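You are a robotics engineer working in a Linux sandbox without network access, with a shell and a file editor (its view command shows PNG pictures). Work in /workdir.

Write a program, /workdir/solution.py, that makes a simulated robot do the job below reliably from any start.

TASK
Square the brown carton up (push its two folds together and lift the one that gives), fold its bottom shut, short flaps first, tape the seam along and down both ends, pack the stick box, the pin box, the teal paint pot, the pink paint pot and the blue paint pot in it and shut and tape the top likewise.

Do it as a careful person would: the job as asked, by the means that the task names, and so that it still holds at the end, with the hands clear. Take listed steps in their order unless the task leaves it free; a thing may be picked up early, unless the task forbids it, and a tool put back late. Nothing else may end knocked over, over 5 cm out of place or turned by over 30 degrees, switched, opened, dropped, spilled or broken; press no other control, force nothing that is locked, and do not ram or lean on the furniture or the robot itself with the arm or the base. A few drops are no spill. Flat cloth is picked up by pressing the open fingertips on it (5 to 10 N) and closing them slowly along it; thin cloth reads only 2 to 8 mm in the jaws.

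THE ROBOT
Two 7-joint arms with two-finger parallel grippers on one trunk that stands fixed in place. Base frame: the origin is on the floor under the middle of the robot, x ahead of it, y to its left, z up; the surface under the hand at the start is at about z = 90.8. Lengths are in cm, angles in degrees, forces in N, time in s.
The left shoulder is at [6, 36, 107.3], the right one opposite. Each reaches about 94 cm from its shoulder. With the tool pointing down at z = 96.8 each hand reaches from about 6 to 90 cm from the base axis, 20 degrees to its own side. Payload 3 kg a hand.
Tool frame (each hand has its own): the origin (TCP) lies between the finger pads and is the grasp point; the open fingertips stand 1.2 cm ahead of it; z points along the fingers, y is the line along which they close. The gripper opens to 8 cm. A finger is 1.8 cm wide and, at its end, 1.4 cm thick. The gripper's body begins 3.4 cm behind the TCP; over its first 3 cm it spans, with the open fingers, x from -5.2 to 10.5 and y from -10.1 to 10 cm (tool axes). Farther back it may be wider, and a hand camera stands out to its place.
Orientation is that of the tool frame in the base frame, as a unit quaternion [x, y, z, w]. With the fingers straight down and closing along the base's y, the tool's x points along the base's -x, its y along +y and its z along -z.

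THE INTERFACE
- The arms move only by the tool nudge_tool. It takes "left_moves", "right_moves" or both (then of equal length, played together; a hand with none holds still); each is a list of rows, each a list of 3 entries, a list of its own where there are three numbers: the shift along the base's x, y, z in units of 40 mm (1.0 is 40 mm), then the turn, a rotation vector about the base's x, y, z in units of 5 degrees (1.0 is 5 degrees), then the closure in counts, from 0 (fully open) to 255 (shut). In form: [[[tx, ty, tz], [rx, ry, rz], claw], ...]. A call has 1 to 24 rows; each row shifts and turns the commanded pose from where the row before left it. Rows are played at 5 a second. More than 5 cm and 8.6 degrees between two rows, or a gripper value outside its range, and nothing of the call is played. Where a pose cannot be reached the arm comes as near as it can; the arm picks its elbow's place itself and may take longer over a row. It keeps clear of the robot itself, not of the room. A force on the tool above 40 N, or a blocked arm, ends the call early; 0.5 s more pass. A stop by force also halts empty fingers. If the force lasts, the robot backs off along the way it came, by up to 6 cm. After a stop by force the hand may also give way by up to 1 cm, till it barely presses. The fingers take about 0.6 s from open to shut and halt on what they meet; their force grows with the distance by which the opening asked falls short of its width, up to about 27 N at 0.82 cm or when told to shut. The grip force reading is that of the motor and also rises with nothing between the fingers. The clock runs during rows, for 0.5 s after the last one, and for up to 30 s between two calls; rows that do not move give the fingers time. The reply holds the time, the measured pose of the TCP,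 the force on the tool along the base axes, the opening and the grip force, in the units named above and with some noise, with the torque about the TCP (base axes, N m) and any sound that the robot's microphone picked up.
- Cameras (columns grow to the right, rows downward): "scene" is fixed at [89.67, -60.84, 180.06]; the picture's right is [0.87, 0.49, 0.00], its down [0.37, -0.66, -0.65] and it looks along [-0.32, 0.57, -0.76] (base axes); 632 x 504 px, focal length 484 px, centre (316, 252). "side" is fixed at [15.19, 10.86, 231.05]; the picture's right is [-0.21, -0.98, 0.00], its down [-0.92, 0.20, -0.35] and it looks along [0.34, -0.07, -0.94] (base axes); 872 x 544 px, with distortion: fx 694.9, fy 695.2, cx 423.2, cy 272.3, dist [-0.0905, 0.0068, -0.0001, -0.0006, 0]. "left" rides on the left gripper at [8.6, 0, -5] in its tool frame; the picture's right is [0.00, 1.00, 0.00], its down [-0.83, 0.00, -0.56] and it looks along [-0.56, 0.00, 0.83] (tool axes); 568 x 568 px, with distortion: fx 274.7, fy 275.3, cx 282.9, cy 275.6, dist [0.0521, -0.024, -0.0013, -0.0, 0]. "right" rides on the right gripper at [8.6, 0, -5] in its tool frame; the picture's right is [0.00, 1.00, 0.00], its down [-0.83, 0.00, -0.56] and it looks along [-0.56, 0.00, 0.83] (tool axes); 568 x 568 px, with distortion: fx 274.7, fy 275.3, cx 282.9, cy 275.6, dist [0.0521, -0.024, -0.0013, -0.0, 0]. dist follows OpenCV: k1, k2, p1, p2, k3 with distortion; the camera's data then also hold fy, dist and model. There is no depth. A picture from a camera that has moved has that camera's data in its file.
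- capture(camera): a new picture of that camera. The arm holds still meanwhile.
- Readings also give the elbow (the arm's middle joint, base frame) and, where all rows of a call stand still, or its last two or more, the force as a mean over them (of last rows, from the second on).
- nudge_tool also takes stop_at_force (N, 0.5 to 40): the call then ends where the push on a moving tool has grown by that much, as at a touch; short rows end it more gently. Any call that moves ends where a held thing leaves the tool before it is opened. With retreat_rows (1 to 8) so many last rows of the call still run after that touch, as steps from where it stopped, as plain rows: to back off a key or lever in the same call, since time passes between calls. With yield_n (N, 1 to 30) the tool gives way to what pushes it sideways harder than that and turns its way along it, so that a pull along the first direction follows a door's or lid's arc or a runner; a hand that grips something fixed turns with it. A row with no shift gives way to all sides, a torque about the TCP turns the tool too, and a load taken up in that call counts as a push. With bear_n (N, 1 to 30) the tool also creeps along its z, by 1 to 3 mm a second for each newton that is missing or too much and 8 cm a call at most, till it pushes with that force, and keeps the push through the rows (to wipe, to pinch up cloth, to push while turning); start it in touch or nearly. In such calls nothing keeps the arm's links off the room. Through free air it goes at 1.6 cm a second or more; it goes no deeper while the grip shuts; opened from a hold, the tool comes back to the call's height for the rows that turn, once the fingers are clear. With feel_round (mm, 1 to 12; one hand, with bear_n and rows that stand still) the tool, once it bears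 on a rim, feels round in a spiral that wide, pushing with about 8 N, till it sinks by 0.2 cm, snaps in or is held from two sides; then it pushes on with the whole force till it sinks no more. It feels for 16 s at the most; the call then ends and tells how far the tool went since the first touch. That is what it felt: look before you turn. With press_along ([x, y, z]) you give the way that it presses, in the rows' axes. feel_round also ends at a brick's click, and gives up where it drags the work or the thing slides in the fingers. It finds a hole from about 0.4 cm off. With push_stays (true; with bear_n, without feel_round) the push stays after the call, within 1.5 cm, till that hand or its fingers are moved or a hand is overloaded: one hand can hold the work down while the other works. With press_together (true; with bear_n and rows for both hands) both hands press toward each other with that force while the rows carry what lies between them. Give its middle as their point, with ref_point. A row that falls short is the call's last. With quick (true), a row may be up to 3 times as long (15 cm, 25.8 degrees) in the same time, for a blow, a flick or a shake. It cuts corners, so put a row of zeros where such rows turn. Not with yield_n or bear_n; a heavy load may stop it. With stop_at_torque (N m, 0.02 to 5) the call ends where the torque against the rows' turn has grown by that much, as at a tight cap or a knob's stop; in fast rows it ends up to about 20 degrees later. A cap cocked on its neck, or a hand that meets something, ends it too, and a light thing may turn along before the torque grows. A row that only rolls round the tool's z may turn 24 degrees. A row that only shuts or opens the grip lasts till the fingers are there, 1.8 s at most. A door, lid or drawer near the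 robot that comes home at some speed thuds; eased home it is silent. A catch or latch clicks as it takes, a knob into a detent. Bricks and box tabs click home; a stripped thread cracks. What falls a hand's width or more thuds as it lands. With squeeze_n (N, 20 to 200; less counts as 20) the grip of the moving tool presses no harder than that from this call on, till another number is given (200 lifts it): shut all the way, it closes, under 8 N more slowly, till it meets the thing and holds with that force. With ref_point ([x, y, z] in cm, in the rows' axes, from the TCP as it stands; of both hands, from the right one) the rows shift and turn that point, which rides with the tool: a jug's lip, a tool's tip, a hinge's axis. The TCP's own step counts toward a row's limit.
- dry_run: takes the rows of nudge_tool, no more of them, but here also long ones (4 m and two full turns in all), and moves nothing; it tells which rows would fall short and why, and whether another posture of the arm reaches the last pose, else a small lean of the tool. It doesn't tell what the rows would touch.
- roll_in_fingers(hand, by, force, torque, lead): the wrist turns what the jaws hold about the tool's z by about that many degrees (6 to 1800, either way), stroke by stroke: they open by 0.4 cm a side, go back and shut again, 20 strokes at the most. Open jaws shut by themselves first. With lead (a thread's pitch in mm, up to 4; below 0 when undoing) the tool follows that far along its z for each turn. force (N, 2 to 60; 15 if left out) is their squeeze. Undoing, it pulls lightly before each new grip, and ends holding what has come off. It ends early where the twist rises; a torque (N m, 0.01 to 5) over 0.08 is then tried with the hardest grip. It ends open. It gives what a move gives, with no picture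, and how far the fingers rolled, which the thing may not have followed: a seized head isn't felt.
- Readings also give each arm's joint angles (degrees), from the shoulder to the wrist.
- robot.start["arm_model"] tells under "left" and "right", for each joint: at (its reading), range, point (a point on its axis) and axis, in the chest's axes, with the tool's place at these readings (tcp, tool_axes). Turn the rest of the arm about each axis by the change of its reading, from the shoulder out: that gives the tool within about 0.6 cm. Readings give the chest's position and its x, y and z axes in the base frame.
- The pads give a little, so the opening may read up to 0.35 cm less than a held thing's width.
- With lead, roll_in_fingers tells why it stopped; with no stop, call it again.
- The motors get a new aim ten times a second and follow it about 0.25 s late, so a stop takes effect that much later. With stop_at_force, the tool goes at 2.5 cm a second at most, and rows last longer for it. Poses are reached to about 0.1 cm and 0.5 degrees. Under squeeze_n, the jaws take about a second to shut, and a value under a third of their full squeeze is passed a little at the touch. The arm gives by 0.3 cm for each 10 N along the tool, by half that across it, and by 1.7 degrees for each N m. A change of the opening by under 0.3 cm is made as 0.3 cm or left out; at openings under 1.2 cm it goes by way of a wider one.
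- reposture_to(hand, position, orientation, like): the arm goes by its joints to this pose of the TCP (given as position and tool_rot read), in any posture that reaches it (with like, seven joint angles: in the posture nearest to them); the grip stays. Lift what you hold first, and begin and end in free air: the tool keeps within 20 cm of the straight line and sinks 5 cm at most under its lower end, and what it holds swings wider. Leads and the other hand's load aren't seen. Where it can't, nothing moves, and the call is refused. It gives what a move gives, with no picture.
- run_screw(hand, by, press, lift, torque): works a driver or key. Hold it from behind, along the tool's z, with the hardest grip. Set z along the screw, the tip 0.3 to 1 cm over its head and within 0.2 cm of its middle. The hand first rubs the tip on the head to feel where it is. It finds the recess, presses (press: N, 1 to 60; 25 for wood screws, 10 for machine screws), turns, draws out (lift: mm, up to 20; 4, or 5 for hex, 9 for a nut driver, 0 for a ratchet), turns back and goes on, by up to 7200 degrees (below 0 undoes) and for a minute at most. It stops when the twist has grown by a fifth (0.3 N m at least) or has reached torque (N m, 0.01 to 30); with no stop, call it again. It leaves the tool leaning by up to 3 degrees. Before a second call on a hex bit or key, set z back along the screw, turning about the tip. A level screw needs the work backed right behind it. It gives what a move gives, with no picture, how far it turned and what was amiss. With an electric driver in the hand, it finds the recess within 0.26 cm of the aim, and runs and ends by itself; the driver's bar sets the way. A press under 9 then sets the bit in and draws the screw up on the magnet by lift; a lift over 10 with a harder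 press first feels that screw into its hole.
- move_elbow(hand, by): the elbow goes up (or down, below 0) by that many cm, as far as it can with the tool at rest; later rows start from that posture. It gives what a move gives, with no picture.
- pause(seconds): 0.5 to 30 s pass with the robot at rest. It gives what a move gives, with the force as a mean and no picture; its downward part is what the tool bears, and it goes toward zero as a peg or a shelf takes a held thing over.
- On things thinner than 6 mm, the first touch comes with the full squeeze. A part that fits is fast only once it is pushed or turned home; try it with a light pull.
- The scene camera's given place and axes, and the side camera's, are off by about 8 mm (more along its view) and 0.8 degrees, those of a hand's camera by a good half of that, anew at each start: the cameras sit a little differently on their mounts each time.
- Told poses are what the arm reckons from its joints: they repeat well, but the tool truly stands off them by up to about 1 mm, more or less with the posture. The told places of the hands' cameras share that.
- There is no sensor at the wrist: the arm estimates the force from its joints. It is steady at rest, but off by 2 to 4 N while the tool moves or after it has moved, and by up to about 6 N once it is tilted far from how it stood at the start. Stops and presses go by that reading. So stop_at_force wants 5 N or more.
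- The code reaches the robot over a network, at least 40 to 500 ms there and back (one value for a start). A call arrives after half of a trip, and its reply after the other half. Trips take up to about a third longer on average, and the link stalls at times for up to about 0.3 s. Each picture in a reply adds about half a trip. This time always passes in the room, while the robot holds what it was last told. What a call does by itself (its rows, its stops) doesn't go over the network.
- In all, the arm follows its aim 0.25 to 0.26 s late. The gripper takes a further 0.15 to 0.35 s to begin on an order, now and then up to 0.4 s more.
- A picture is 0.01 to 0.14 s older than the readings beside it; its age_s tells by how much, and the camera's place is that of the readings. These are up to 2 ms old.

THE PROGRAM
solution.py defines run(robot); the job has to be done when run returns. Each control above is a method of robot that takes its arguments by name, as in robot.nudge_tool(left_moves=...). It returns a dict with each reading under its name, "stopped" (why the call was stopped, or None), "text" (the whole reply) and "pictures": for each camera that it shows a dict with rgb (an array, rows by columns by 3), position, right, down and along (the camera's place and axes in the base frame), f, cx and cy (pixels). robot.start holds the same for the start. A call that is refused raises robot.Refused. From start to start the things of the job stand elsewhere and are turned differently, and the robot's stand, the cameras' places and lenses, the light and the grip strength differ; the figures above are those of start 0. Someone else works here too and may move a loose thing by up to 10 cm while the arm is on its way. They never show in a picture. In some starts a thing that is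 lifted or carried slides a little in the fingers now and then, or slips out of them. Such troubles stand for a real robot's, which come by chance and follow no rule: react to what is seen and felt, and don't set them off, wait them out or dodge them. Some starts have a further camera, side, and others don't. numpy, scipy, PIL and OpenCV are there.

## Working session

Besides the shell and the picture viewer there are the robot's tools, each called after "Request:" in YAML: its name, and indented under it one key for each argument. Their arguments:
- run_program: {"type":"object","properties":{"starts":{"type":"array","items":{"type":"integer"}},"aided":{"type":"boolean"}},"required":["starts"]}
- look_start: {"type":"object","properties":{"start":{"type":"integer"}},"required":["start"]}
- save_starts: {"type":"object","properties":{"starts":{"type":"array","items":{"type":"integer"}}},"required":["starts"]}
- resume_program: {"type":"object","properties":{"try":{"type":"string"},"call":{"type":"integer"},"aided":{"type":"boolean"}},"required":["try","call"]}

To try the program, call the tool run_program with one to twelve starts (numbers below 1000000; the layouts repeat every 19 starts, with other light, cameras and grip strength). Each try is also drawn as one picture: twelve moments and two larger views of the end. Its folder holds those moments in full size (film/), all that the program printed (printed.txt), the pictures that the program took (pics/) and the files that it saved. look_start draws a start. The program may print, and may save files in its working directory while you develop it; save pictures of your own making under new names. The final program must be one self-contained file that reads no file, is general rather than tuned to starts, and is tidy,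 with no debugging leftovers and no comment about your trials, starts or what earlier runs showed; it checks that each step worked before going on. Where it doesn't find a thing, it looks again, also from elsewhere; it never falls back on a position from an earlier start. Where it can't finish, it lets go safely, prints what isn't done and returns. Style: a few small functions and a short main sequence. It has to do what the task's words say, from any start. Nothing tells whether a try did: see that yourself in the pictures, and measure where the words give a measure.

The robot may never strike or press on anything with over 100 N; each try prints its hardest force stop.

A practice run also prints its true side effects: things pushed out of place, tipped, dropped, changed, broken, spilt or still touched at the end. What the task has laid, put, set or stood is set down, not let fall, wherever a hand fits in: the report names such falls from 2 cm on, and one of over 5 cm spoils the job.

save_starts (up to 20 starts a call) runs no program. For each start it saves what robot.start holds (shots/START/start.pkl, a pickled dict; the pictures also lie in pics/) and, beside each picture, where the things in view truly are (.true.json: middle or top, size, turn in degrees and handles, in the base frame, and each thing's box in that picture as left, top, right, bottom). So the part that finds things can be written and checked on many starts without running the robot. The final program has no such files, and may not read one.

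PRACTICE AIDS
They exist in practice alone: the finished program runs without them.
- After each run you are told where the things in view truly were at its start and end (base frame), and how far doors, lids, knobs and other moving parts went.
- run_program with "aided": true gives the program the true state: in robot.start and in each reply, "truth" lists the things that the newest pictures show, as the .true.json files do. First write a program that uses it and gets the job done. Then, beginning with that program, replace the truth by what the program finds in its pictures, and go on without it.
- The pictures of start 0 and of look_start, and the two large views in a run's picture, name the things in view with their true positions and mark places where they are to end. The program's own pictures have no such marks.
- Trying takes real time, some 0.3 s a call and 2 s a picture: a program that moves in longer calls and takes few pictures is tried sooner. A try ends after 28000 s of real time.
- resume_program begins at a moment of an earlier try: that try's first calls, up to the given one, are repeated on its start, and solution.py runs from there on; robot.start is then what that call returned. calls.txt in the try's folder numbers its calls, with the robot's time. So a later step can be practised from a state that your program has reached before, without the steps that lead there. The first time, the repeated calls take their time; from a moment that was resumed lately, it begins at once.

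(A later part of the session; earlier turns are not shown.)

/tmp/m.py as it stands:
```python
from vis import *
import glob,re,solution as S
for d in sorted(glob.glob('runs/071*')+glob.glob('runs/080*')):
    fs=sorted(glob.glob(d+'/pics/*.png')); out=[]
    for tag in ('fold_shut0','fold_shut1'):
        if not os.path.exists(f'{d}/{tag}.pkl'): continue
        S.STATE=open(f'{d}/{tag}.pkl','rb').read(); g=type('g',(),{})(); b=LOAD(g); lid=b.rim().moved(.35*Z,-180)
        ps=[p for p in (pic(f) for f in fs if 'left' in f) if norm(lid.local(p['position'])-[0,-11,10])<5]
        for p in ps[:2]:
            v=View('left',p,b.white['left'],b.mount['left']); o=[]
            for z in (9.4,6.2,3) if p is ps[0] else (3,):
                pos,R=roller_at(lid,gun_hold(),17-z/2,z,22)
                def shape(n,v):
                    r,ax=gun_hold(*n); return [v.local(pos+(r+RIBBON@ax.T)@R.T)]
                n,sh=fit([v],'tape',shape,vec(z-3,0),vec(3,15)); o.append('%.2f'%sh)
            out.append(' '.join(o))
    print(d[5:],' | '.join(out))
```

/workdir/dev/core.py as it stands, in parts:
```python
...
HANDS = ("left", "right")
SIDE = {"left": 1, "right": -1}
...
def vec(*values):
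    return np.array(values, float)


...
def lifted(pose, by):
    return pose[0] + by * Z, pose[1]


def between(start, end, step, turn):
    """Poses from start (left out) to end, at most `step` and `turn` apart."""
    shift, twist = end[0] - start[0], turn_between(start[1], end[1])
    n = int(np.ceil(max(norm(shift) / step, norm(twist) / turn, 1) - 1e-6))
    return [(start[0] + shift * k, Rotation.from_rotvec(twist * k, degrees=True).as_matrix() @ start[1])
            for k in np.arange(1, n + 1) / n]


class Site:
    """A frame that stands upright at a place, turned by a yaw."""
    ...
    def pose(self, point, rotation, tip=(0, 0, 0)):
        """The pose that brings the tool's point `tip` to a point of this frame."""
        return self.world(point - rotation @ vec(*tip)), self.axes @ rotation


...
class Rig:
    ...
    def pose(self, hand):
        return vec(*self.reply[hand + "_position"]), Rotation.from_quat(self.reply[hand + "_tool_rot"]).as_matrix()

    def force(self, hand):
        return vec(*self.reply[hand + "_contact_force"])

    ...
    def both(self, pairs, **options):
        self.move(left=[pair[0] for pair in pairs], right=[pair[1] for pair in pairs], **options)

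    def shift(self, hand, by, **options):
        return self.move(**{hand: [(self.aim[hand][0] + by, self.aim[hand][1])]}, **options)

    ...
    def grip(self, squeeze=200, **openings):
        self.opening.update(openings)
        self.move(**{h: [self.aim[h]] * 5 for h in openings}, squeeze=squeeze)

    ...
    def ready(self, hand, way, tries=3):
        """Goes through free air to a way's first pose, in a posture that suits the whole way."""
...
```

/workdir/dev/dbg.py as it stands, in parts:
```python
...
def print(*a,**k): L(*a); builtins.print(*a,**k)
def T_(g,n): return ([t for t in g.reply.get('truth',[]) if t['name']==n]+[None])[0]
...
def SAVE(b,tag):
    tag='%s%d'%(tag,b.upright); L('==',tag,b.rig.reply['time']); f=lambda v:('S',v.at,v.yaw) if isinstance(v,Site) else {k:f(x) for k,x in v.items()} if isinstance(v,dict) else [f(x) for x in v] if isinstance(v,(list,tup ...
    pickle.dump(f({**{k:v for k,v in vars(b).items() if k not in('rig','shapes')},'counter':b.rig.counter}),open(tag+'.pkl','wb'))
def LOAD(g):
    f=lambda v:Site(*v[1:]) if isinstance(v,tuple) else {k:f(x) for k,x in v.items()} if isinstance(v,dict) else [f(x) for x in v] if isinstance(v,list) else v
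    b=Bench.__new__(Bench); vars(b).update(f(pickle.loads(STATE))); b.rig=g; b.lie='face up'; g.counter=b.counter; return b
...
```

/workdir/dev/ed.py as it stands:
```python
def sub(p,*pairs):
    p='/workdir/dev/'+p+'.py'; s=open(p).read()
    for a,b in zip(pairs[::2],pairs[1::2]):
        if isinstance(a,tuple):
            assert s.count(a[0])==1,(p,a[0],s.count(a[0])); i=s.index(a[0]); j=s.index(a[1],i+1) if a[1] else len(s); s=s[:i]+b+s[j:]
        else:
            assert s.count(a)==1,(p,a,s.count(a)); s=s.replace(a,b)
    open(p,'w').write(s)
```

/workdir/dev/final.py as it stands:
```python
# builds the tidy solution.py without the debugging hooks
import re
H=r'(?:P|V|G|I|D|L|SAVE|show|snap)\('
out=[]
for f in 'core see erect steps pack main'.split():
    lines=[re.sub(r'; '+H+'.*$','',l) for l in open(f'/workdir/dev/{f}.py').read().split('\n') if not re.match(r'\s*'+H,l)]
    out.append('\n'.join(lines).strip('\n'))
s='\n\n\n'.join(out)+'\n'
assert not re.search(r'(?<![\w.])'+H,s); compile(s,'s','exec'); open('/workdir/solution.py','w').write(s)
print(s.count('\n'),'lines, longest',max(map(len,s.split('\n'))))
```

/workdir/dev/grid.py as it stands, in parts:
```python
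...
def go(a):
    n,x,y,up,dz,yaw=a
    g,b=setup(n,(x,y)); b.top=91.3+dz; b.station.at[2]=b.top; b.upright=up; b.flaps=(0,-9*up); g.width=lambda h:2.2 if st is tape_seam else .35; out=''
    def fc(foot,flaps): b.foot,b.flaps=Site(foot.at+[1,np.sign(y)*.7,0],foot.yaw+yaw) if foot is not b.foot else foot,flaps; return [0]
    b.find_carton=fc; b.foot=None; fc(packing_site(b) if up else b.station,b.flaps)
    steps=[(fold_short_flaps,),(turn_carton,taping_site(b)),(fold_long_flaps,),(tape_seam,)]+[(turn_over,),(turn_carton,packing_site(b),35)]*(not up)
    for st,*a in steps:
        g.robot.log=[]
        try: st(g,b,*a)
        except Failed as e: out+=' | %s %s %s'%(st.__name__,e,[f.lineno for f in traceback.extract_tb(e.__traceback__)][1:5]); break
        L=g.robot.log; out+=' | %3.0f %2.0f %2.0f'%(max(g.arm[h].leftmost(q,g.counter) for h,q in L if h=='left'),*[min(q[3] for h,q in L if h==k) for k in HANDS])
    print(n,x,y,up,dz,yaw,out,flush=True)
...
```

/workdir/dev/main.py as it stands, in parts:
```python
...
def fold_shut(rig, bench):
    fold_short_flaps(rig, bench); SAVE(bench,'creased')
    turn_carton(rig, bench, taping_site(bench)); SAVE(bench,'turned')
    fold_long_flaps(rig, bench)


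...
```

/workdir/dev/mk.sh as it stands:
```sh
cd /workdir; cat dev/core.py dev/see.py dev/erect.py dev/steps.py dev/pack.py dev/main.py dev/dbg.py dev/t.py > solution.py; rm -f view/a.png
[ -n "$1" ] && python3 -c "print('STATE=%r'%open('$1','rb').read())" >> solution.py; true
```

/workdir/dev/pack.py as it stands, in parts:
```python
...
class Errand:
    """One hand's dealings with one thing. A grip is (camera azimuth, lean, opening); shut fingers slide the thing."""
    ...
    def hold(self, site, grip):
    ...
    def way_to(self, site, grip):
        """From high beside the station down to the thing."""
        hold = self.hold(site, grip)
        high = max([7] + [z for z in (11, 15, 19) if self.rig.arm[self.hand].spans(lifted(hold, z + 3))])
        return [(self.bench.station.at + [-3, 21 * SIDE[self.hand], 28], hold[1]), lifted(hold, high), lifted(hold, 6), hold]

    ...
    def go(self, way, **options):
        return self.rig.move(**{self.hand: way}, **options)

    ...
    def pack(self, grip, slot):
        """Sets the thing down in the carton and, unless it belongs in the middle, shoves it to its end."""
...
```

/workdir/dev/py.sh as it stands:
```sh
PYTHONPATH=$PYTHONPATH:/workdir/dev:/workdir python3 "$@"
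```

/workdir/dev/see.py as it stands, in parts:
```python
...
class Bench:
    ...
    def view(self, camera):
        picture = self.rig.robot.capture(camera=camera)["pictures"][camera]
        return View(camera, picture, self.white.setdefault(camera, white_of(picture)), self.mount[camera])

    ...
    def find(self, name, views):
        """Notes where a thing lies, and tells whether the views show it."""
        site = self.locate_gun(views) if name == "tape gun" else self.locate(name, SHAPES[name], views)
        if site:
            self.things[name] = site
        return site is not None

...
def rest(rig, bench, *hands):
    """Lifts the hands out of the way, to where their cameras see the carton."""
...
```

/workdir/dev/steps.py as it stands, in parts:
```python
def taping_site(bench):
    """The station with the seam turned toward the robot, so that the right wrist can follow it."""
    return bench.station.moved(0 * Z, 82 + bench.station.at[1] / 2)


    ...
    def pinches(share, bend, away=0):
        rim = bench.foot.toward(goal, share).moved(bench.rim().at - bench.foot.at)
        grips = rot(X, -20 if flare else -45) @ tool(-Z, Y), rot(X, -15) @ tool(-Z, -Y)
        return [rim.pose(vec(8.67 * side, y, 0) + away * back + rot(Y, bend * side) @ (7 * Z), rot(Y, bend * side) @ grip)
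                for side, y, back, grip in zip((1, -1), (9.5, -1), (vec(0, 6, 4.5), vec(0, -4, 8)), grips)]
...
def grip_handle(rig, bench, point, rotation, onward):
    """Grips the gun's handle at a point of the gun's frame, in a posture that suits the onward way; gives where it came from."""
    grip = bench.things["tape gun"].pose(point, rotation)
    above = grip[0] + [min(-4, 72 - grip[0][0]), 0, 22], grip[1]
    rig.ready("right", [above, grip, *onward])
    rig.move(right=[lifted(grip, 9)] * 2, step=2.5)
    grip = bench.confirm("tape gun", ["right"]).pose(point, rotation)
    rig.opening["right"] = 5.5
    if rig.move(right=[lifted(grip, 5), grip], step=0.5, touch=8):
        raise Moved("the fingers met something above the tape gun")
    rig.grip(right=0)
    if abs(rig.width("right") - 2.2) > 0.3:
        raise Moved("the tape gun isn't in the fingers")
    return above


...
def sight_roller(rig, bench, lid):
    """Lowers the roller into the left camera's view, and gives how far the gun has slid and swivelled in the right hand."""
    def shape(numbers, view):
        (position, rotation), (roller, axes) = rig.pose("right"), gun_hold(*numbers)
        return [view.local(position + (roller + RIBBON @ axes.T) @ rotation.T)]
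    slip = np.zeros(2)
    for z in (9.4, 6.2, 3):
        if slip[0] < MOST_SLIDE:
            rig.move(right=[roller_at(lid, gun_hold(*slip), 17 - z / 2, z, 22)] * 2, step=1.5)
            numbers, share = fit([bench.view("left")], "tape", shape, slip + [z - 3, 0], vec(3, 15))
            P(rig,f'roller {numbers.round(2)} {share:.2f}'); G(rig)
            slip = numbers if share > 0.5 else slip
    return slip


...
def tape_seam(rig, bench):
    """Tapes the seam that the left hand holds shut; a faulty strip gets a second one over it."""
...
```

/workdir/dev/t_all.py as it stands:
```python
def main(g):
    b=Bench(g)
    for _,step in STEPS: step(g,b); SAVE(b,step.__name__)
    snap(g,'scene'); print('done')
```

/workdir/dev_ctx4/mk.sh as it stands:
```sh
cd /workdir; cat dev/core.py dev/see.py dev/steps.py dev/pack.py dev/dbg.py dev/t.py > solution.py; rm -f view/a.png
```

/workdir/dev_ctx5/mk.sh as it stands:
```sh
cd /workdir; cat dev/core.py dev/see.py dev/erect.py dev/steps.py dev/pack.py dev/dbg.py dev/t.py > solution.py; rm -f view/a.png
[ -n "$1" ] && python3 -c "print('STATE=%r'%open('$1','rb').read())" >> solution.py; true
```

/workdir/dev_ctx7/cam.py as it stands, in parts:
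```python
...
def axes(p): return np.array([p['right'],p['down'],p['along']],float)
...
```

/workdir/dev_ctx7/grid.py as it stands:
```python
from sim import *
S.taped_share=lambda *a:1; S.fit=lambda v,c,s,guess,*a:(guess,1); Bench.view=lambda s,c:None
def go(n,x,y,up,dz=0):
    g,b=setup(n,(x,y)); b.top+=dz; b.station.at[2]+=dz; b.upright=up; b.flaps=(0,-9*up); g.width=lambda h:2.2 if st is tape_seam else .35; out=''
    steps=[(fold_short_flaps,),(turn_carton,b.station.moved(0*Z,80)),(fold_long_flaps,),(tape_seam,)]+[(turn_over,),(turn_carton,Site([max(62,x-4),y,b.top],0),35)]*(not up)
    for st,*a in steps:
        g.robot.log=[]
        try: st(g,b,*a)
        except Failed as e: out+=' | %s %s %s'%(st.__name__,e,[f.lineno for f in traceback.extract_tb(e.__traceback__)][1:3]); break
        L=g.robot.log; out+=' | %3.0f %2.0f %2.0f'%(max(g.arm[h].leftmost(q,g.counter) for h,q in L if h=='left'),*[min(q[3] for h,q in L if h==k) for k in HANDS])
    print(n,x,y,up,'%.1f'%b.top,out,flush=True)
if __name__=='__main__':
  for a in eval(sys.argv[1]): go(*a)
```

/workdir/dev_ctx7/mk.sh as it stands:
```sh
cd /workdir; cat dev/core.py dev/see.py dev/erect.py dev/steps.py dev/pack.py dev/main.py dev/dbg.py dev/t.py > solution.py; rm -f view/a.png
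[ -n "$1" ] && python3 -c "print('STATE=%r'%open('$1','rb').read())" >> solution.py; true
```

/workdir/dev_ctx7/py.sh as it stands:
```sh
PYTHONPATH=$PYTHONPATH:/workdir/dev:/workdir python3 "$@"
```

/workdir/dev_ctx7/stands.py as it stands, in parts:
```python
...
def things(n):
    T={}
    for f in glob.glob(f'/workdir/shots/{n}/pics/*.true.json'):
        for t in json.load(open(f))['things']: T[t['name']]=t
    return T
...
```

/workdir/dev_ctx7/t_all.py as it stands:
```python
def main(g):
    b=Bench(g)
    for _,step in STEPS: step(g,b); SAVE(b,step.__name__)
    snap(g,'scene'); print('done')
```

```bash
cd /workdir && cat > /tmp/e.py <<'E'
from ed import sub
sub('steps',"-20 if flare else -45","-20 if bench.upright else -45","rig.both([pinches(1, 0, 1)], step=1.5)","rig.both([[lifted(pose, 7) for pose in way[-1]]], step=1.5)")
sub('grid',"out+=' | %3.0f %2.0f %2.0f'%(","out+=' | %3.0f %2.0f %2.0f %2.0f %2.0f'%(","for k in HANDS])","for k in HANDS],*[min(min((q-g.arm[k].low)[[0,1,2,4,5,6]].min(),(g.arm[k].high-q).min()) for h,q in L if h==k) for k in HANDS])")
E
sh dev/py.sh /tmp/e.py; sh dev/mk.sh
sh dev/py.sh dev/grid.py "[(n,x,y,up,dz,yaw) for n,x in ((9,68),(6,66),(9,65)) for y in (-4,4) for up in (0,1) for dz,yaw in ((1,3),(-1.3,-3))]"
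sed -i 's/\[0,-11,10\]/[0,-11,2.5]/' /tmp/m.py; sh dev/py.sh /tmp/m.py
```

```text
9 68 -4 0 1 3  | -21 73 66 39 25 | -20 62 70 42 60 | -21 40 91  3 14 | -19 75 53 32 17 | -18 81 91 45 50 | -22 54 83 45 18
9 68 -4 0 -1.3 -3  | -19 68 81 32 30 | -20 49 73 39 60 | -22 41 96  9 14 | -19 70 66 35 16 | -19 73 96 45 50 | -21 60 88 45 21
9 68 -4 1 1 3  | -23 86 90 36 22 | -21 74 90 52 60 | -21 66 91 10  8 | -19 83 64 32 11
9 68 -4 1 -1.3 -3  | -22 90 96 30 27 | -22 69 94 50 60 | -22 65 96 17 10 | -19 77 73 35  7
9 68 4 0 -1.3 -3  | -17 72 78 24 38 | -17 53 49 33 63 | -18 65 91 16 21 | -16 81 48 40 12 | -15 81 91 49 52 | -20 69 72 37 29
9 68 4 1 1 3  | -21 91 86 27 30 | -18 81 79 44 63 | -20 81 86 15 14 | -17 91 42 36 18
9 68 4 0 1 3  | -19 77 62 31 33 | -16 64 43 35 62 | -20 64 86  9 20 | tape_seam the arm was stopped: right out of reach [1085, 1065, 644, 1056]
9 68 4 1 -1.3 -3  | -19 93 91 21 36 | -19 75 81 42 64 | -19 80 91 22 17 | -16 87 58 40  3
6 66 -4 0 1 3  |  -5 79 73 39 25 |  -2 69 76 41 60 |  -6 53 95  8 11 |  -4 80 63 35 14 |  -4 87 95 47 51 |  -3 64 88 42 17
6 66 -4 0 -1.3 -3  |  -2 75 87 32 30 |  -3 59 79 39 61 |  -5 54 100 14 11 |  -3 76 73 38 15 |  -4 79 100 48 46 |  -3 68 92 42 20
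6 66 -4 1 1 3  |  -6 91 95 37 22 |  -2 81 95 49 58 |  -7 72 95 15  5 |  -3 88 71 35  9
6 66 -4 1 -1.3 -3  |  -4 95 100 30 26 |  -3 76 98 47 56 |  -5 72 100 21  7 |  -3 82 80 39  4
6 66 4 0 1 3  |  -4 82 70 30 33 |   0 71 54 33 63 |  -5 71 91 13 17 |  -0 90 41 38 24 |   3 94 91 50 49 |  -2 72 72 34 24
6 66 4 0 -1.3 -3  |  -3 78 84 21 38 |  -1 61 58 34 63 |  -6 71 95 23 18 |  -1 86 59 44 10 |   2 87 95 51 53 |  -4 76 77 34 28
6 66 4 1 1 3  |  -5 95 91 27 30 |  -3 86 84 41 64 |  -5 86 91 18 12 |  -0 95 56 39 16
6 66 4 1 -1.3 -3  |  -3 98 95 21 36 |  -2 81 85 39 64 |  -7 85 95 29 15 |  -1 91 67 44  1
9 65 -4 0 1 3  | -23 82 77 39 25 | -19 74 78 38 61 | -23 58 97  5  9 | -21 84 66 33 13 | -18 90 97 47 50 | -23 68 90 40 17
9 65 -4 0 -1.3 -3  | -21 78 89 32 30 | -20 65 81 37 61 | -21 59 102 11 10 | -19 80 74 37 14 | -18 82 102 48 44 | -22 72 94 41 19
9 65 -4 1 1 3  | -25 93 97 37 22 | -21 84 97 47 56 | -23 76 97 11  3 | -20 91 67 34  8
9 65 -4 1 -1.3 -3  | -23 97 102 30 26 | -22 79 100 45 54 | -22 76 102 18  5 | -19 86 74 37  3
9 65 4 0 1 3  | -22 85 73 30 33 | -16 76 58 30 63 | -23 75 93 10 16 | -21 93 48 37 23 | -15 96 93 50 50 | -21 75 75 32 24
9 65 4 0 -1.3 -3  | -20 81 86 24 39 | -16 67 62 28 64 | -21 75 97 17 17 | -18 90 63 41  9 | -15 90 97 51 51 | -21 79 79 32 27
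9 65 4 1 1 3  | -23 97 93 27 31 | -19 90 86 39 64 | -22 89 93 16 10 | -19 97 60 38 14
9 65 4 1 -1.3 -3  | -21 101 97 21 36 | -18 85 88 37 65 | -20 89 97 22 13 | tape_seam the arm was stopped: right out of reach [1085, 1065, 644, 1056]
071_start105 0.00 0.00 0.03 | 0.71 | 0.00 0.00 0.00 | 0.84
071_start106 0.00 0.03 0.00 | 0.88 | 0.00 0.00 0.00 | 0.81
071_start108 0.08 0.09 0.08 | 0.87 | 0.00 0.00 0.00
071_start109 0.05 0.05 0.02 | 0.67 | 0.04 0.00 0.03 | 0.75
071_start110 0.11 0.10 0.12 | 0.76 | 0.00 0.00 0.00 | 0.78
071_start111 0.00 0.00 0.00 | 0.92 | 0.00 0.00 0.00 | 0.83
071_start112 0.00 0.00 0.05 | 0.67 | 0.00 0.00 0.00 | 0.69
071_start113 0.06 0.08 0.08 | 0.83
071_start115 0.00 0.04 0.00 | 0.78 | 0.00 0.00 0.00 | 0.78
080_start114 0.00 0.00 0.00 | 0.89
080_start116 0.00 0.00 0.00 | 0.97 | 0.00 0.00 0.00 | 0.94
080_start117 0.00 0.00 0.00 | 0.85 | 0.00 0.00 0.00 | 0.88
080_start120 0.00 0.00 0.08 | 0.86 | 0.00 0.00 0.00 | 0.82
080_start121 0.00 0.00 0.00 | 0.77 | 0.00 0.07 0.07 | 0.82
080_start123 
080_start126 0.06 0.00 0.05 | 0.75 | 0.12 0.12 0.00 | 0.79
080_start132 0.00 0.05 0.03 | 0.64 | 0.00 0.00 0.00 | 0.68
080_start34 0.00 0.07 0.00 | 0.61 | 0.00 0.11 0.09 | 0.63
080_start50 0.00 0.00 0.00 | 0.87 | 0.00 0.00 0.00 | 0.76
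```

```bash
cd /workdir && sed -i 's/slip = numbers if share > 0.5 else slip/slip = numbers if share > 0.4 else slip/' dev/steps.py; sh dev/mk.sh; sed -n 1056p solution.py; sed -i 's/__traceback__)\]\[1:5\]); break/__traceback__)][4:7]); [print(q.astype(int)) for h,q in g.robot.log[-60::8]+g.robot.log[-1:]]; break/' dev/grid.py; sh dev/py.sh dev/grid.py "[(9,68,4,0,1,3)]"; sh dev/py.sh dev/grid.py "[(9,65,4,1,-1.3,-3)]"; grep -n "roll((" solution.py | cut -c1-100
```

```text
                ran.append(lay_tape(rig, lid, hold))
[-15  26  21  87  11  63   7]
[-21  27  23  81  30  76  22]
[-28  24  25  86  50  81  37]
[-31  18  27  93  68  78  51]
[-21  20  31  77  64  71  66]
[-4 33 31 53 51 63 83]
[10 48 28 30 42 62 92]
[ 4 39 30 50 49 56 84]
[ 6 44 29 42 47 58 85]
9 68 4 0 1 3  | -19 77 62 31 33 | -16 64 43 35 62 | -20 64 86  9 20 | tape_seam the arm was stopped: right out of reach [1056, 1020, 1016]
[ 12  -4  25 123 111  35  20]
[ 13  -7  26 126 117  34  12]
[ 14 -10  28 130 124  33   4]
[ 14 -13  29 133 130  33  -3]
[ 15 -15  32 136 137  33 -11]
[ 15 -17  34 139 144  33 -19]
[ 16 -20  37 142 150  33 -25]
[ 14 -20  40 144 156  36 -34]
[ 13 -20  42 146 159  38 -39]
9 65 4 1 -1.3 -3  | -21 101 97 21 36 | -18 85 88 37 65 | -20 89 97 22 13 | tape_seam the arm was stopped: right out of reach [1056, 1038, 1016]
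1020:        roll((11, 4, 20), (15.5, 3, 22), (15.5, -4.3, 13), step=1.5)
1021:        ran = roll((12.2, -4.3, 13), (11.8, -2.8, 17), (11.5, -0.8, 22), step=0.2)
1022:        roll((13, -0.2, 22), (13.3, 0.6, 22), (13, 1.9, 22), (10.9, 1.9, 22), (10.9, 1.6, 22), 
1026:        stuck = roll((5.8, 0.7, 8))
1030:        roll((11, 4, 20), (15.5, 6, 22), (15.5, 6, 22, 14), step=1.5)
1036:    ran &= roll((0, 0.6, 25), (-8, 0.3, 47), (-12.3, 0.1, 58), step=0.35)
1038:    roll((-13.8, 0.3, 60), (-15, 0, 60), (-14.6, -1.1, tilt), step=0.4)
1039:    ran &= roll((-12.45, -1.1, tilt), (-12.45, -4.4, tilt), step=0.2)
1040:    roll((-16, -4, tilt - 15), (-24, 3, 20, 10), step=1.5)
```

```bash
cd /workdir && sed -i 's|82 + bench.station.at\[1\] / 2)|80 + 0.75 * (bench.station.at[1] + 4) * bench.upright)|' dev/steps.py; sh dev/mk.sh
sh dev/py.sh dev/grid.py "[(n,x,y,up,dz,yaw) for n,x in ((9,68),(9,65)) for y in (-4,0,4) for up in (0,1) for dz,yaw in ((1,3),(-1.3,-3))]" | cut -c1-150; grep -n "park\|Looking\|stick" runs/080_start114/log.txt | head -20 | cut -c1-160
```

```text
9 68 -4 0 -1.3 -3  | -19 68 81 32 30 | -20 49 73 39 60 | -22 41 96  9 14 | -19 70 66 35 16 | -19 73 96 45 50 | -21 60 88 45 21
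9 68 -4 0 1 3  | -21 73 66 39 25 | -20 62 70 42 60 | -21 40 91  3 14 | -19 75 53 32 17 | -18 81 91 45 50 | -22 54 83 45 18
9 68 -4 1 1 3  | -23 86 90 36 22 | -21 74 90 52 60 | -21 66 91 10  8 | -19 83 64 32 11
9 68 -4 1 -1.3 -3  | -22 90 96 30 27 | -22 69 94 50 60 | -22 65 96 17 10 | -19 77 73 35  7
9 68 0 0 1 3  | -20 75 65 35 29 | -18 64 60 39 63 | -20 53 89  8 17 | -17 79 47 34 23 | -17 83 89 46 49 | -21 60 76 43 23
9 68 0 0 -1.3 -3  | -18 71 80 28 34 | -18 52 64 37 64 | -20 54 94 15 18 | -18 74 62 38 10 | -17 74 94 46 52 | -21 65 81 41 27
9 68 0 1 1 3  | -22 89 89 32 26 | -20 79 85 48 61 | -20 75 89 12 11 | -18 89 54 34 16
9 68 0 1 -1.3 -3  | -21 92 94 25 31 | -20 73 89 46 61 | -20 75 94 19 12 | -18 84 66 37  7
9 68 4 0 1 3  | -19 77 62 31 33 | -16 64 43 35 63 | -19 61 86 13 21 | -16 81 33 37 19 | -15 82 86 47 49 | -20 64 67 39 29
9 68 4 0 -1.3 -3  | -17 72 78 24 38 | -17 53 49 33 63 | -19 62 91 19 24 | -16 75 56 40  3 | -15 73 91 47 49 | -20 69 72 37 34
9 68 4 1 1 3  | -21 91 86 27 30 | -18 81 79 44 61 | -20 82 86 14 14 | -18 91 33 36 20
9 68 4 1 -1.3 -3  | -19 93 91 21 36 | -19 75 81 42 61 | -19 82 91 20 16 | -16 89 55 40  8
9 65 -4 0 1 3  | -23 82 77 39 25 | -19 74 78 38 61 | -23 58 97  5  9 | -21 84 66 33 13 | -18 90 97 47 50 | -23 68 90 40 17
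9 65 -4 0 -1.3 -3  | -21 78 89 32 30 | -20 65 81 37 61 | -21 59 102 11 10 | -19 80 74 37 14 | -18 82 102 48 44 | -22 72 94 41 19
9 65 -4 1 -1.3 -3  | -23 97 102 30 26 | -22 79 100 45 54 | -22 76 102 18  5 | -19 86 74 37  3
9 65 -4 1 1 3  | -25 93 97 37 22 | -21 84 97 47 56 | -23 76 97 11  3 | -20 91 67 34  8
9 65 0 0 1 3  | -23 84 75 35 29 | -18 75 70 34 64 | -22 66 95  9 13 | -20 87 63 36 20 | -17 91 95 48 51 | -22 72 83 37 22
9 65 0 0 -1.3 -3  | -21 80 88 28 34 | -18 67 73 32 65 | -20 67 100 16 15 | -18 83 73 40  7 | -17 83 100 49 46 | -21 76 87 36 25
9 65 0 1 1 3  | -24 95 95 32 26 | -20 88 92 43 61 | -22 84 95 12  6 | -20 95 67 36 12
9 65 0 1 -1.3 -3  | -22 100 100 25 31 | -20 83 96 41 59 | -21 84 100 19  8 | -18 92 74 40  3
9 65 4 0 1 3  | -22 85 73 30 33 | -16 76 58 30 68 | -21 72 93 13 18 | -19 89 57 39 16 | -15 91 93 49 50 | -21 75 75 34 28
9 65 4 0 -1.3 -3  | -20 81 86 24 39 | -16 67 62 28 68 | -19 73 97 20 20 | -16 85 69 42  1 | -15 83 97 50 48 | -21 79 79 32 32
9 65 4 1 1 3  | -23 97 93 27 31 | -19 90 86 39 62 | -22 90 93 14  9 | -20 97 57 37 17
9 65 4 1 -1.3 -3  | -21 101 97 21 36 | -18 85 88 37 62 | -20 90 97 21 12 | -17 97 68 41  4
8:  see stick box [ 94.7  32.2 -88.4] 1.00 err [ 0.01 -0.11]
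16:  see stick box [ 94.7  32.2 -88.5] 1.00 err [ 0.01 -0.12]
85:Looking again: the blue paint pot has been moved.
90:  see stick box [ 94.8  32.2 -87.6] 1.00 err [ 0.09 -0.13]
111:  park teal paint pot left [85. 22.] grip [ 0. 15.  7.] ('->', 82.0, 22.0)
124:  park pin box left [59. 40.] grip [140.  15.   7.] ('->', 60.0, 34.0)
137:  park stick box left [95. 32.] grip [ 0 42  0] ('->', 82.0, 32.0)
138:  see stick box [ 94.6  32.3 -87.9] 1.00 err [-0.08  0.04]
139:  see stick box [94.7 32.4 92. ] 1.00 err [-0.1   0.06]
140:Looking again: the stick box has been moved.
141:  see stick box [94.9 32.2 92. ] 1.00 err [ 0.08 -0.1 ]
144:  park stick box left [95. 32.] grip [ 0 42  0] ('->', 82.0, 32.0)
145:  see stick box [94.7 32.3 92.1] 1.00 err [-0.11  0.03]
146:  see stick box [94.7 32.3 92. ] 1.00 err [-0.07  0.05]
147:Looking again: the stick box has been moved.
148:  see stick box [94.9 32.2 92.1] 1.00 err [ 0.14 -0.09]
151:  park stick box left [95. 32.] grip [ 0 42  0] ('->', 82.0, 32.0)
152:  see stick box [94.7 32.3 92.1] 1.00 err [-0.06  0.03]
153:  see stick box [94.8 32.3 92. ] 1.00 err [-0.09  0.04]
154:Looking again: the stick box has been moved.
```

```bash
cd /workdir && sed -n 128,138p runs/080_start114/log.txt | cut -c1-160; awk '$2>850 && $2<925' runs/080_start114/calls.txt | tr '\n' ';'; grep -h "park stick\|park pin.* 0\]" runs/07[12]*/log.txt runs/080*/log.txt | uniq | cut -c1-90
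```

```text
  pack pin box left [60. 34.] grip [133.   0.   7.]
  see pin box [ 59.9  34.  -46.9] 1.00 err [ 0.05 -0.1 ]
took pin box 759.0 btf=-7 ftf=-7 (53.8, -4.1, 96.1, 90.0, 90) [-0.5, -0.7, 1.7] [2.6, -0.8, -0.6] 4.86 7.99 
in 780.0 ftf=-7 (53.8, -4.1, 96.1, 90.0, 90) [0.8, -0.2, 0.2] [3.1, -0.8, -0.4] 4.86 7.99 
       pin box [-3.7  2.4  2.4] 180.0 6
behind 788.6 ftf=-7 (53.8, -4.1, 96.1, 90.0, 90) [1.5, 0.2, 0.3] [3.3, -0.5, 0.1] 0.0 7.99 
pushed 797.3 ftf=-7 (53.8, -4.1, 96.1, 90.0, 90) [-1.0, -1.5, -0.1] [3.7, -0.4, 0.1] 7.99 7.99 
       pin box [-3.7  8.9  2.5] -178.0 0
  see standing [62.6 -3.9 -0.2 91.5  0.3 -6.6] 0.86 true [62.5 -4.1] 180.0 88.5
  park stick box left [95. 32.] grip [ 0 42  0] ('->', 82.0, 32.0)
  see stick box [ 94.6  32.3 -87.9] 1.00 err [-0.08  0.04]
363 850.7 s nudge_tool;364 851.0 s capture;365 851.4 s capture;366 853.7 s nudge_tool;367 854.0 s capture;368 854.4 s capture;369 855.6 s nudge_tool;370 857.5 s reposture_to;371 858.5 s nudge_tool;372 860.4 s reposture_to;373 860.7 s capture;374 861.1 s capture;375 865.2 s reposture_to;376 869.5 s nudge_tool;377 869.8 s capture;378 872.3 s nudge_tool;379 875.3 s nudge_tool;380 880.8 s nudge_tool;381 883.4 s nudge_tool;382 886.0 s nudge_tool;383 886.2 s capture;384 888.2 s nudge_tool;385 889.8 s nudge_tool;386 891.3 s nudge_tool;387 892.3 s nudge_tool;388 893.5 s reposture_to;389 894.5 s nudge_tool;390 899.0 s reposture_to;391 902.2 s nudge_tool;392 902.5 s capture;393 902.9 s capture;394 905.2 s nudge_tool;395 905.6 s capture;396 906.0 s capture;397 907.2 s nudge_tool;398 909.1 s reposture_to;399 910.1 s nudge_tool;400 912.0 s reposture_to;401 912.2 s capture;402 912.7 s capture;403 916.8 s reposture_to;404 920.9 s nudge_tool;405 921.2 s capture;406 924.1 s nudge_tool;  park stick box left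 [94. 33.] grip [ 0 30  0] ('->', 82.0, 32.0)
  park stick box left [79. 24.] grip [-13.   0.   7.] ('->', 80.0, 28.0)
  park stick box left [78. 24.] grip [-5.  0.  7.] ('->', 82.0, 26.0)
  park stick box left [86. 30.] grip [180 -15   0] ('->', 82.0, 30.0)
  park stick box left [99. 29.] grip [ 0 46  0] ('->', 82.0, 30.0)
  park stick box left [99. 29.] grip [ 0 46  0] ('->', 82.0, 28.0)
  park stick box left [99. 28.] grip [ 0 46  0] ('->', 82.0, 28.0)
  park stick box left [99. 27.] grip [ 0 46  0] ('->', 82.0, 28.0)
  park stick box left [99. 27.] grip [ 0 46  0] ('->', 82.0, 26.0)
  park stick box left [99. 26.] grip [ 0 46  0] ('->', 82.0, 26.0)
  park stick box left [99. 25.] grip [ 0 46  0] ('->', 82.0, 26.0)
  park stick box left [98. 25.] grip [ 0 46  0] ('->', 82.0, 24.0)
  park stick box left [98. 24.] grip [ 0 46  0] ('->', 82.0, 24.0)
  park stick box left [90. 49.] grip [ 0 30  0] ('->', 82.0, 44.0)
  park stick box left [95. 32.] grip [ 0 42  0] ('->', 82.0, 32.0)
  park stick box left [96. 32.] grip [ 0 42  0] ('->', 82.0, 32.0)
  park stick box left [70. 15.] grip [-17.   0.   7.] ('->', 86.0, 26.0)
  park stick box left [90. 21.] grip [ 0 30  0] ('->', 82.0, 22.0)
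  park stick box left [83. 22.] grip [120. -15.   7.] ('->', 80.0, 22.0)
  park pin box left [65. 48.] grip [225   0   0] ('->', 64.0, 42.0)
  park stick box left [98. 34.] grip [ 0 42  0] ('->', 82.0, 34.0)
  park pin box left [58. 50.] grip [45 42  0] ('->', 58.0, 42.0)
  park stick box left [98. 39.] grip [ 0 42  0] ('->', 82.0, 40.0)
  park stick box left [90. 24.] grip [ 0 30  0] ('->', 82.0, 24.0)
  park stick box left [82. 24.] grip [118. -15.   7.] ('->', 80.0, 24.0)
  park pin box left [68. 40.] grip [45 42  0] ('->', 68.0, 32.0)
  park stick box left [87. 36.] grip [45 15  0] ('->', 82.0, 30.0)
```

```bash
cd /workdir && cat > dev/t.py <<'E'
def main(g):
    b=LOAD(g); b.things={k:v for k,v in b.things.items() if k in('stick box','tape gun')}
    for lean,depth in ((42,0),(42,.3),(42,-.2),(40,0),(38,0),(36,0),(44,0)):
        e=Errand(g,b,'stick box','left'); grip=(0,lean,0); way=e.way_to(e.site,grip)
        if lean==42 and not depth: g.ready('left',way)
        g.opening['left']=8; e.go(way[2:3]*2,step=3); b.find('stick box',[b.view('left')]); t0=vec(*T_(g,'stick box')['centre']) if T_(g,'stick box') else 0
        h=lifted(e.hold(b.things['stick box'],grip),-depth)
        g.grip(left=0); e.go([lifted(h,1)]); f0=g.force('left'); t0=vec(*T_(g,'stick box')['centre']); e.go([h],step=.3); f1=g.force('left'); z=g.pose('left')[0][2]-h[0][2]
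        g.shift('left',-1.5*X,step=.5); f2=g.force('left'); t=T_(g,'stick box')
        print(lean,depth,f0,f1,f2,round(z,2),(t['centre']-t0).round(1),t['yaw'])
        g.shift('left',4*Z)
E
sh dev/mk.sh runs/080_start114/turn_upright1.pkl
```

```text
(no output)
```

Request:
resume_program:
  try: "080_start114"
  call: 374
  aided: true

```text
start 114: the program ran to its end; ended at 936 s after 50 calls; force stops 0; side effects: none; picture: runs/081_start114/film.png
truly, at the start (base frame, cm): brown carton middle [66.3, 1.0, 91.1], turned -75.0 degrees; stick box middle [94.7, 32.3, 92.3], turned 92.0 degrees; brown carton inside top [62.0, -0.2, 99.8], turned -75.0 degrees; pin box middle [59.1, 40.4, 92.7], turned -40.0 degrees; teal paint pot middle [84.8, 22.1, 92.9], turned 164.0 degrees; pink paint pot middle [66.9, 24.6, 92.9], turned 101.0 degrees; blue paint pot middle [60.4, -39.7, 92.9], turned -161.0 degrees; brown carton back bottom flap middle [61.8, -17.9, 92.1], turned to 0.0 degrees (shut 90.0, open 0.0); brown carton back wall middle [70.8, -15.4, 92.1], turned to 178.0 degrees (shut 90.0, open 0.0); brown carton right wall middle [71.8, -18.8, 91.4], turned to 2.0 degrees (shut 90.0, open 0.0); brown carton front bottom flap middle [57.3, -1.5, 91.1], turned to 0.0 degrees (shut 90.0, open 0.0); brown carton back top flap middle [79.9, -12.9, 92.1], turned to 0.0 degrees (shut 90.0, open 0.0); brown carton left bottom flap middle [56.7, 2.0, 91.8], turned to 0.0 degrees (shut 90.0, open 0.0); brown carton right top flap middle [80.4, -16.4, 91.4], turned to -0.0 degrees (shut 90.0, open 0.0); brown carton left wall middle [65.4, 4.4, 91.8], turned to 2.0 degrees (shut 90.0, open 0.0); blue tape gun middle [81.0, -38.2, 93.8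], turned 15.0 degrees
truly, at the end (base frame, cm): brown carton middle [53.8, -4.1, 96.1], turned 90.0 degrees; stick box middle [90.5, 32.4, 92.3], turned 101.0 degrees; brown carton inside top [62.5, -4.1, 91.7], turned 90.0 degrees; pin box middle [58.9, 5.0, 93.4], turned -178.0 degrees; teal paint pot middle [65.6, 5.1, 93.6], turned -17.0 degrees; pink paint pot middle [59.5, -12.8, 93.6], turned 98.0 degrees; blue paint pot middle [65.9, -12.5, 93.6], turned -159.0 degrees; brown carton left top flap middle [62.5, -16.1, 105.1], turned to 0.0 degrees (shut 90.0, open 0.0); brown carton front top flap middle [53.3, -4.1, 105.5], turned to -6.8 degrees (shut 90.0, open 0.0); brown carton back top flap middle [71.7, -3.7, 105.5], turned to -6.7 degrees (shut 90.0, open 0.0); brown carton left wall middle [62.5, -16.1, 96.1], turned to 88.5 degrees (shut 90.0, open 0.0); wide side unit top drawer middle [71.8, 14.6, 74.9], slid to 0.0 (shut 0.0, open 40.0); brown carton right wall middle [62.6, 8.3, 96.1], turned to 88.5 degrees (shut 90.0, open 0.0); brown carton right top flap middle [62.5, 8.3, 105.1], turned to -0.0 degrees (shut 90.0, open 0.0); carton leaflet middle [98.9, -4.5, 104.2], turned -84.0 degrees; brown carton right bottom flap middle [62.6, 4.0, 91.5], turned to 89.8 degrees (shut 90.0, open 0.0)
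truly, parts that move: brown carton back bottom flap turns from 90 (shut) to 0 (open) degrees: 0 at the start, -0.1 to 90.3 on the way, 90.1 at the end; brown carton back wall turns from 90 (shut) to 0 (open) degrees: 178 at the start, 86.2 to 178 on the way, 91.5 at the end; brown carton right wall turns from 90 (shut) to 0 (open) degrees: 2 at the start, 2 to 93.8 on the way, 88.5 at the end; brown carton front bottom flap turns from 90 (shut) to 0 (open) degrees: 0 at the start, -0.2 to 90.3 on the way, 90.1 at the end; brown carton back top flap turns from 90 (shut) to 0 (open) degrees: 0 at the start, -6.7 to 2.6 on the way, -6.7 at the end; brown carton left bottom flap turns from 90 (shut) to 0 (open) degrees: 0 at the start, -0.4 to 128.8 on the way, 89.8 at the end; brown carton right top flap turns from 90 (shut) to 0 (open) degrees: -0 at the start, -0 to -0 on the way, -0 at the end; brown carton left wall turns from 90 (shut) to 0 (open) degrees: 2 at the start, 2 to 93.8 on the way, 88.5 at the end
42 0 [ 1.2 -1.2 -1.4] [ 0.3 -0.6  2.3] [ 2.1 -1.5  5.1] 0.34 [-1.  -0.1  0.9] 92.0
42 0.3 [ 1.6 -0.8 -0.7] [-1.8 -1.5  6.9] [ 2.7 -1.2  8.6] 0.64 [-1.  -0.1  0.9] 92.0
42 -0.2 [ 0.5  0.7 -1.3] [1.2 0.3 3.5] [ 2.7 -1.5  4.9] 0.14 [-0.9 -0.1  0.9] 92.0
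40 0 [ 2.1 -1.4 -2. ] [ 1.  -1.6  4. ] [ 5.2 -0.1  2.3] 0.37 [-1.3  0.   0. ] 96.0
38 0 [ 2.1 -1.8 -1.3] [ 2.2 -0.2  1. ] [ 5.  -0.1  4.4] 0.37 [-1.4  0.   0. ] 96.0
36 0 [ 1.8 -0.5 -1.4] [ 0.7 -0.7  3.6] [ 3.6 -0.3  2.5] 0.36 [-1.3  0.1  0. ] 102.0
44 0 [ 2.  -0.2  0. ] [-0.5 -1.1  4.4] [ 2.7 -2.8  7. ] 0.37 [-0.9 -0.1  0.9] 102.0
```

```bash
cd /workdir && cat > /tmp/e.py <<'E'
from ed import sub
sub('pack',"(0, -15, 15, 30, 46 if opening else 42)","(0, -15, 15, 30, *([46] if opening else [38, 42]))",
"            self.go([way[3], onward[3]], step=0.6, turn=2)\n","            self.drag(way[3], onward[3], zigzag=grip[1] > 40)\n",
"    def park(self",'''    def drag(self, start, end, zigzag):
        """Slides the thing; one that is pressed near its edge has to go zigzag, or it would tip."""
        length = self.site.axes[:, 0]
        sways = cycle((0, -2.6 * zigzag * length * np.sign(length @ [1, SIDE[self.hand], 0])))
        self.go([(at + next(sways), rotation) for at, rotation in [start, *between(start, end, 0.9, 3)]] + [end], step=0.6)

    def park(self''')
E
sh dev/py.sh /tmp/e.py
cat > dev/t.py <<'E'
def main(g):
    b=LOAD(g); b.things={k:v for k,v in b.things.items() if k in('stick box','tape gun')}
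    for lean,d in ((42,5),(38,7)):
        e=Errand(g,b,'stick box','left')
        try: e.park((0,lean,0),Site(e.site.at-d*X,e.site.yaw))
        except Moved as m: print(m)
        t=T_(g,'stick box'); print(lean,t['centre'],t['yaw'])
    rest(g,b); pack(g,b); fold_shut(g,b); SAVE(b,'fold_shut'); tape_seam(g,b); print('done')
E
sh dev/mk.sh runs/080_start114/turn_upright1.pkl
```

```text
(no output)
```

Request:
resume_program:
  try: "080_start114"
  call: 374
  aided: true

```text
start 114: the program ran to its end; ended at 1234 s after 148 calls; force stops 0; side effects: none; picture: runs/082_start114/film.png
truly, at the start (base frame, cm): brown carton middle [66.3, 1.0, 91.1], turned -75.0 degrees; stick box middle [94.7, 32.3, 92.3], turned 92.0 degrees; brown carton inside top [62.0, -0.2, 99.8], turned -75.0 degrees; pin box middle [59.1, 40.4, 92.7], turned -40.0 degrees; teal paint pot middle [84.8, 22.1, 92.9], turned 164.0 degrees; pink paint pot middle [66.9, 24.6, 92.9], turned 101.0 degrees; blue paint pot middle [60.4, -39.7, 92.9], turned -161.0 degrees; brown carton back bottom flap middle [61.8, -17.9, 92.1], turned to 0.0 degrees (shut 90.0, open 0.0); brown carton back wall middle [70.8, -15.4, 92.1], turned to 178.0 degrees (shut 90.0, open 0.0); brown carton right wall middle [71.8, -18.8, 91.4], turned to 2.0 degrees (shut 90.0, open 0.0); brown carton front bottom flap middle [57.3, -1.5, 91.1], turned to 0.0 degrees (shut 90.0, open 0.0); brown carton back top flap middle [79.9, -12.9, 92.1], turned to 0.0 degrees (shut 90.0, open 0.0); brown carton left bottom flap middle [56.7, 2.0, 91.8], turned to 0.0 degrees (shut 90.0, open 0.0); brown carton right top flap middle [80.4, -16.4, 91.4], turned to -0.0 degrees (shut 90.0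, open 0.0); brown carton left wall middle [65.4, 4.4, 91.8], turned to 2.0 degrees (shut 90.0, open 0.0); blue tape gun middle [81.0, -38.2, 93.8], turned 15.0 degrees
truly, at the end (base frame, cm): brown carton middle [64.7, -12.4, 96.1], turned 169.0 degrees; stick box middle [66.1, -3.6, 92.7], turned -100.0 degrees; brown carton inside top [66.3, -3.9, 91.7], turned 169.0 degrees; pin box middle [56.7, -5.8, 93.4], turned -99.0 degrees; teal paint pot middle [57.8, 0.8, 93.6], turned 62.0 degrees; pink paint pot middle [74.3, -8.4, 93.6], turned 178.0 degrees; blue paint pot middle [75.2, -2.0, 93.6], turned -79.0 degrees; brown carton front top flap middle [65.5, -8.2, 101.2], turned to 90.2 degrees (shut 90.0, open 0.0); brown carton back top flap middle [66.7, 0.5, 101.2], turned to 90.3 degrees (shut 90.0, open 0.0); brown carton right top flap middle [58.4, -2.3, 100.8], turned to 90.0 degrees (shut 90.0, open 0.0); brown carton back wall middle [67.5, 4.8, 96.1], turned to 91.5 degrees (shut 90.0, open 0.0); brown carton left top flap middle [73.8, -5.4, 100.8], turned to 90.0 degrees (shut 90.0, open 0.0); brown carton right wall middle [54.1, -1.6, 96.1], turned to 88.5 degrees (shut 90.0, open 0.0); brown carton front bottom flap middle [65.5, -8.2, 91.1], turned to 90.0 degrees (shut 90.0, open 0.0); brown carton right bottom flap middle [58.4, -2.3, 91.5], turned to 89.7 degrees (shut 90.0, open 0.0); brown carton back bottom flap middle [66.7, 0.5, 91.1], turned to 90.0 degrees (shut 90.0, open 0.0)
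truly, parts that move: brown carton back bottom flap turns from 90 (shut) to 0 (open) degrees: 0 at the start, 0 to 90.1 on the way, 90 at the end; brown carton back wall turns from 90 (shut) to 0 (open) degrees: 178 at the start, 91.5 to 178 on the way, 91.5 at the end; brown carton right wall turns from 90 (shut) to 0 (open) degrees: 2 at the start, 2 to 88.5 on the way, 88.5 at the end; brown carton front bottom flap turns from 90 (shut) to 0 (open) degrees: 0 at the start, 0 to 90.1 on the way, 90 at the end; brown carton back top flap turns from 90 (shut) to 0 (open) degrees: 0 at the start, -6.7 to 90.3 on the way, 90.3 at the end; brown carton left bottom flap turns from 90 (shut) to 0 (open) degrees: 0 at the start, 0 to 89.8 on the way, 89.7 at the end; brown carton right top flap turns from 90 (shut) to 0 (open) degrees: -0 at the start, -0 to 128.3 on the way, 90 at the end; brown carton left wall turns from 90 (shut) to 0 (open) degrees: 2 at the start, 2 to 88.5 on the way, 88.5 at the end
42 [89.9, 32.2, 92.3] 91.0
the stick box has been moved
38 [83.6, 32.4, 92.3] 106.0
done
```

```bash
cd /workdir && cp dev/t_all.py dev/t.py && python3 dev/final.py && grep -n "G2\|SAVE\|print(" solution.py; python3 -m pyflakes solution.py 2>&1 | head; mkdir -p keep; cp solution.py keep/tidy_083.py
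```

```text
1439 lines, longest 144
447:def footprint(site, size):
645:            print(f"Looking again: {trouble}.")
699:    ground = rig.counter.local(np.concatenate([footprint(*solid) for solid in bench.solids("tape gun")]))
1173:            ground, way = footprint(spot, self.size), norm(at - self.site.at)
1188:            free = all(room(footprint(self.site.toward(spot, k).moved(self.middle), self.size), self.solids) > 0.5
1297:    around = np.vstack([busy] + [footprint(bench.things[name], vec(*SIZES[name]) + 10) for name in names])
1327:               footprint(packing_site(bench), OPEN_CARTON), hand_points(bench.things["tape gun"].pose(GUN_HOLD, GUN_GRIP), 6),
1328:               footprint(flat.moved(-8.5 * Y), (25, 39)), footprint(tube, (27.2, 25)), footprint(bench.station.moved(26 * X), (28, 24))]
1344:    names, behind = in_the_way(bench, busy), in_the_way(bench, footprint(bench.station.moved(28 * X), (24, 44)))
1436:            print(f"Stopped: {trouble}. Not done: " + ", ".join(what for what, _ in STEPS[index:]) + ".")
1439:    print("The carton is packed and taped.")
python3.13: No module named pyflakes
```

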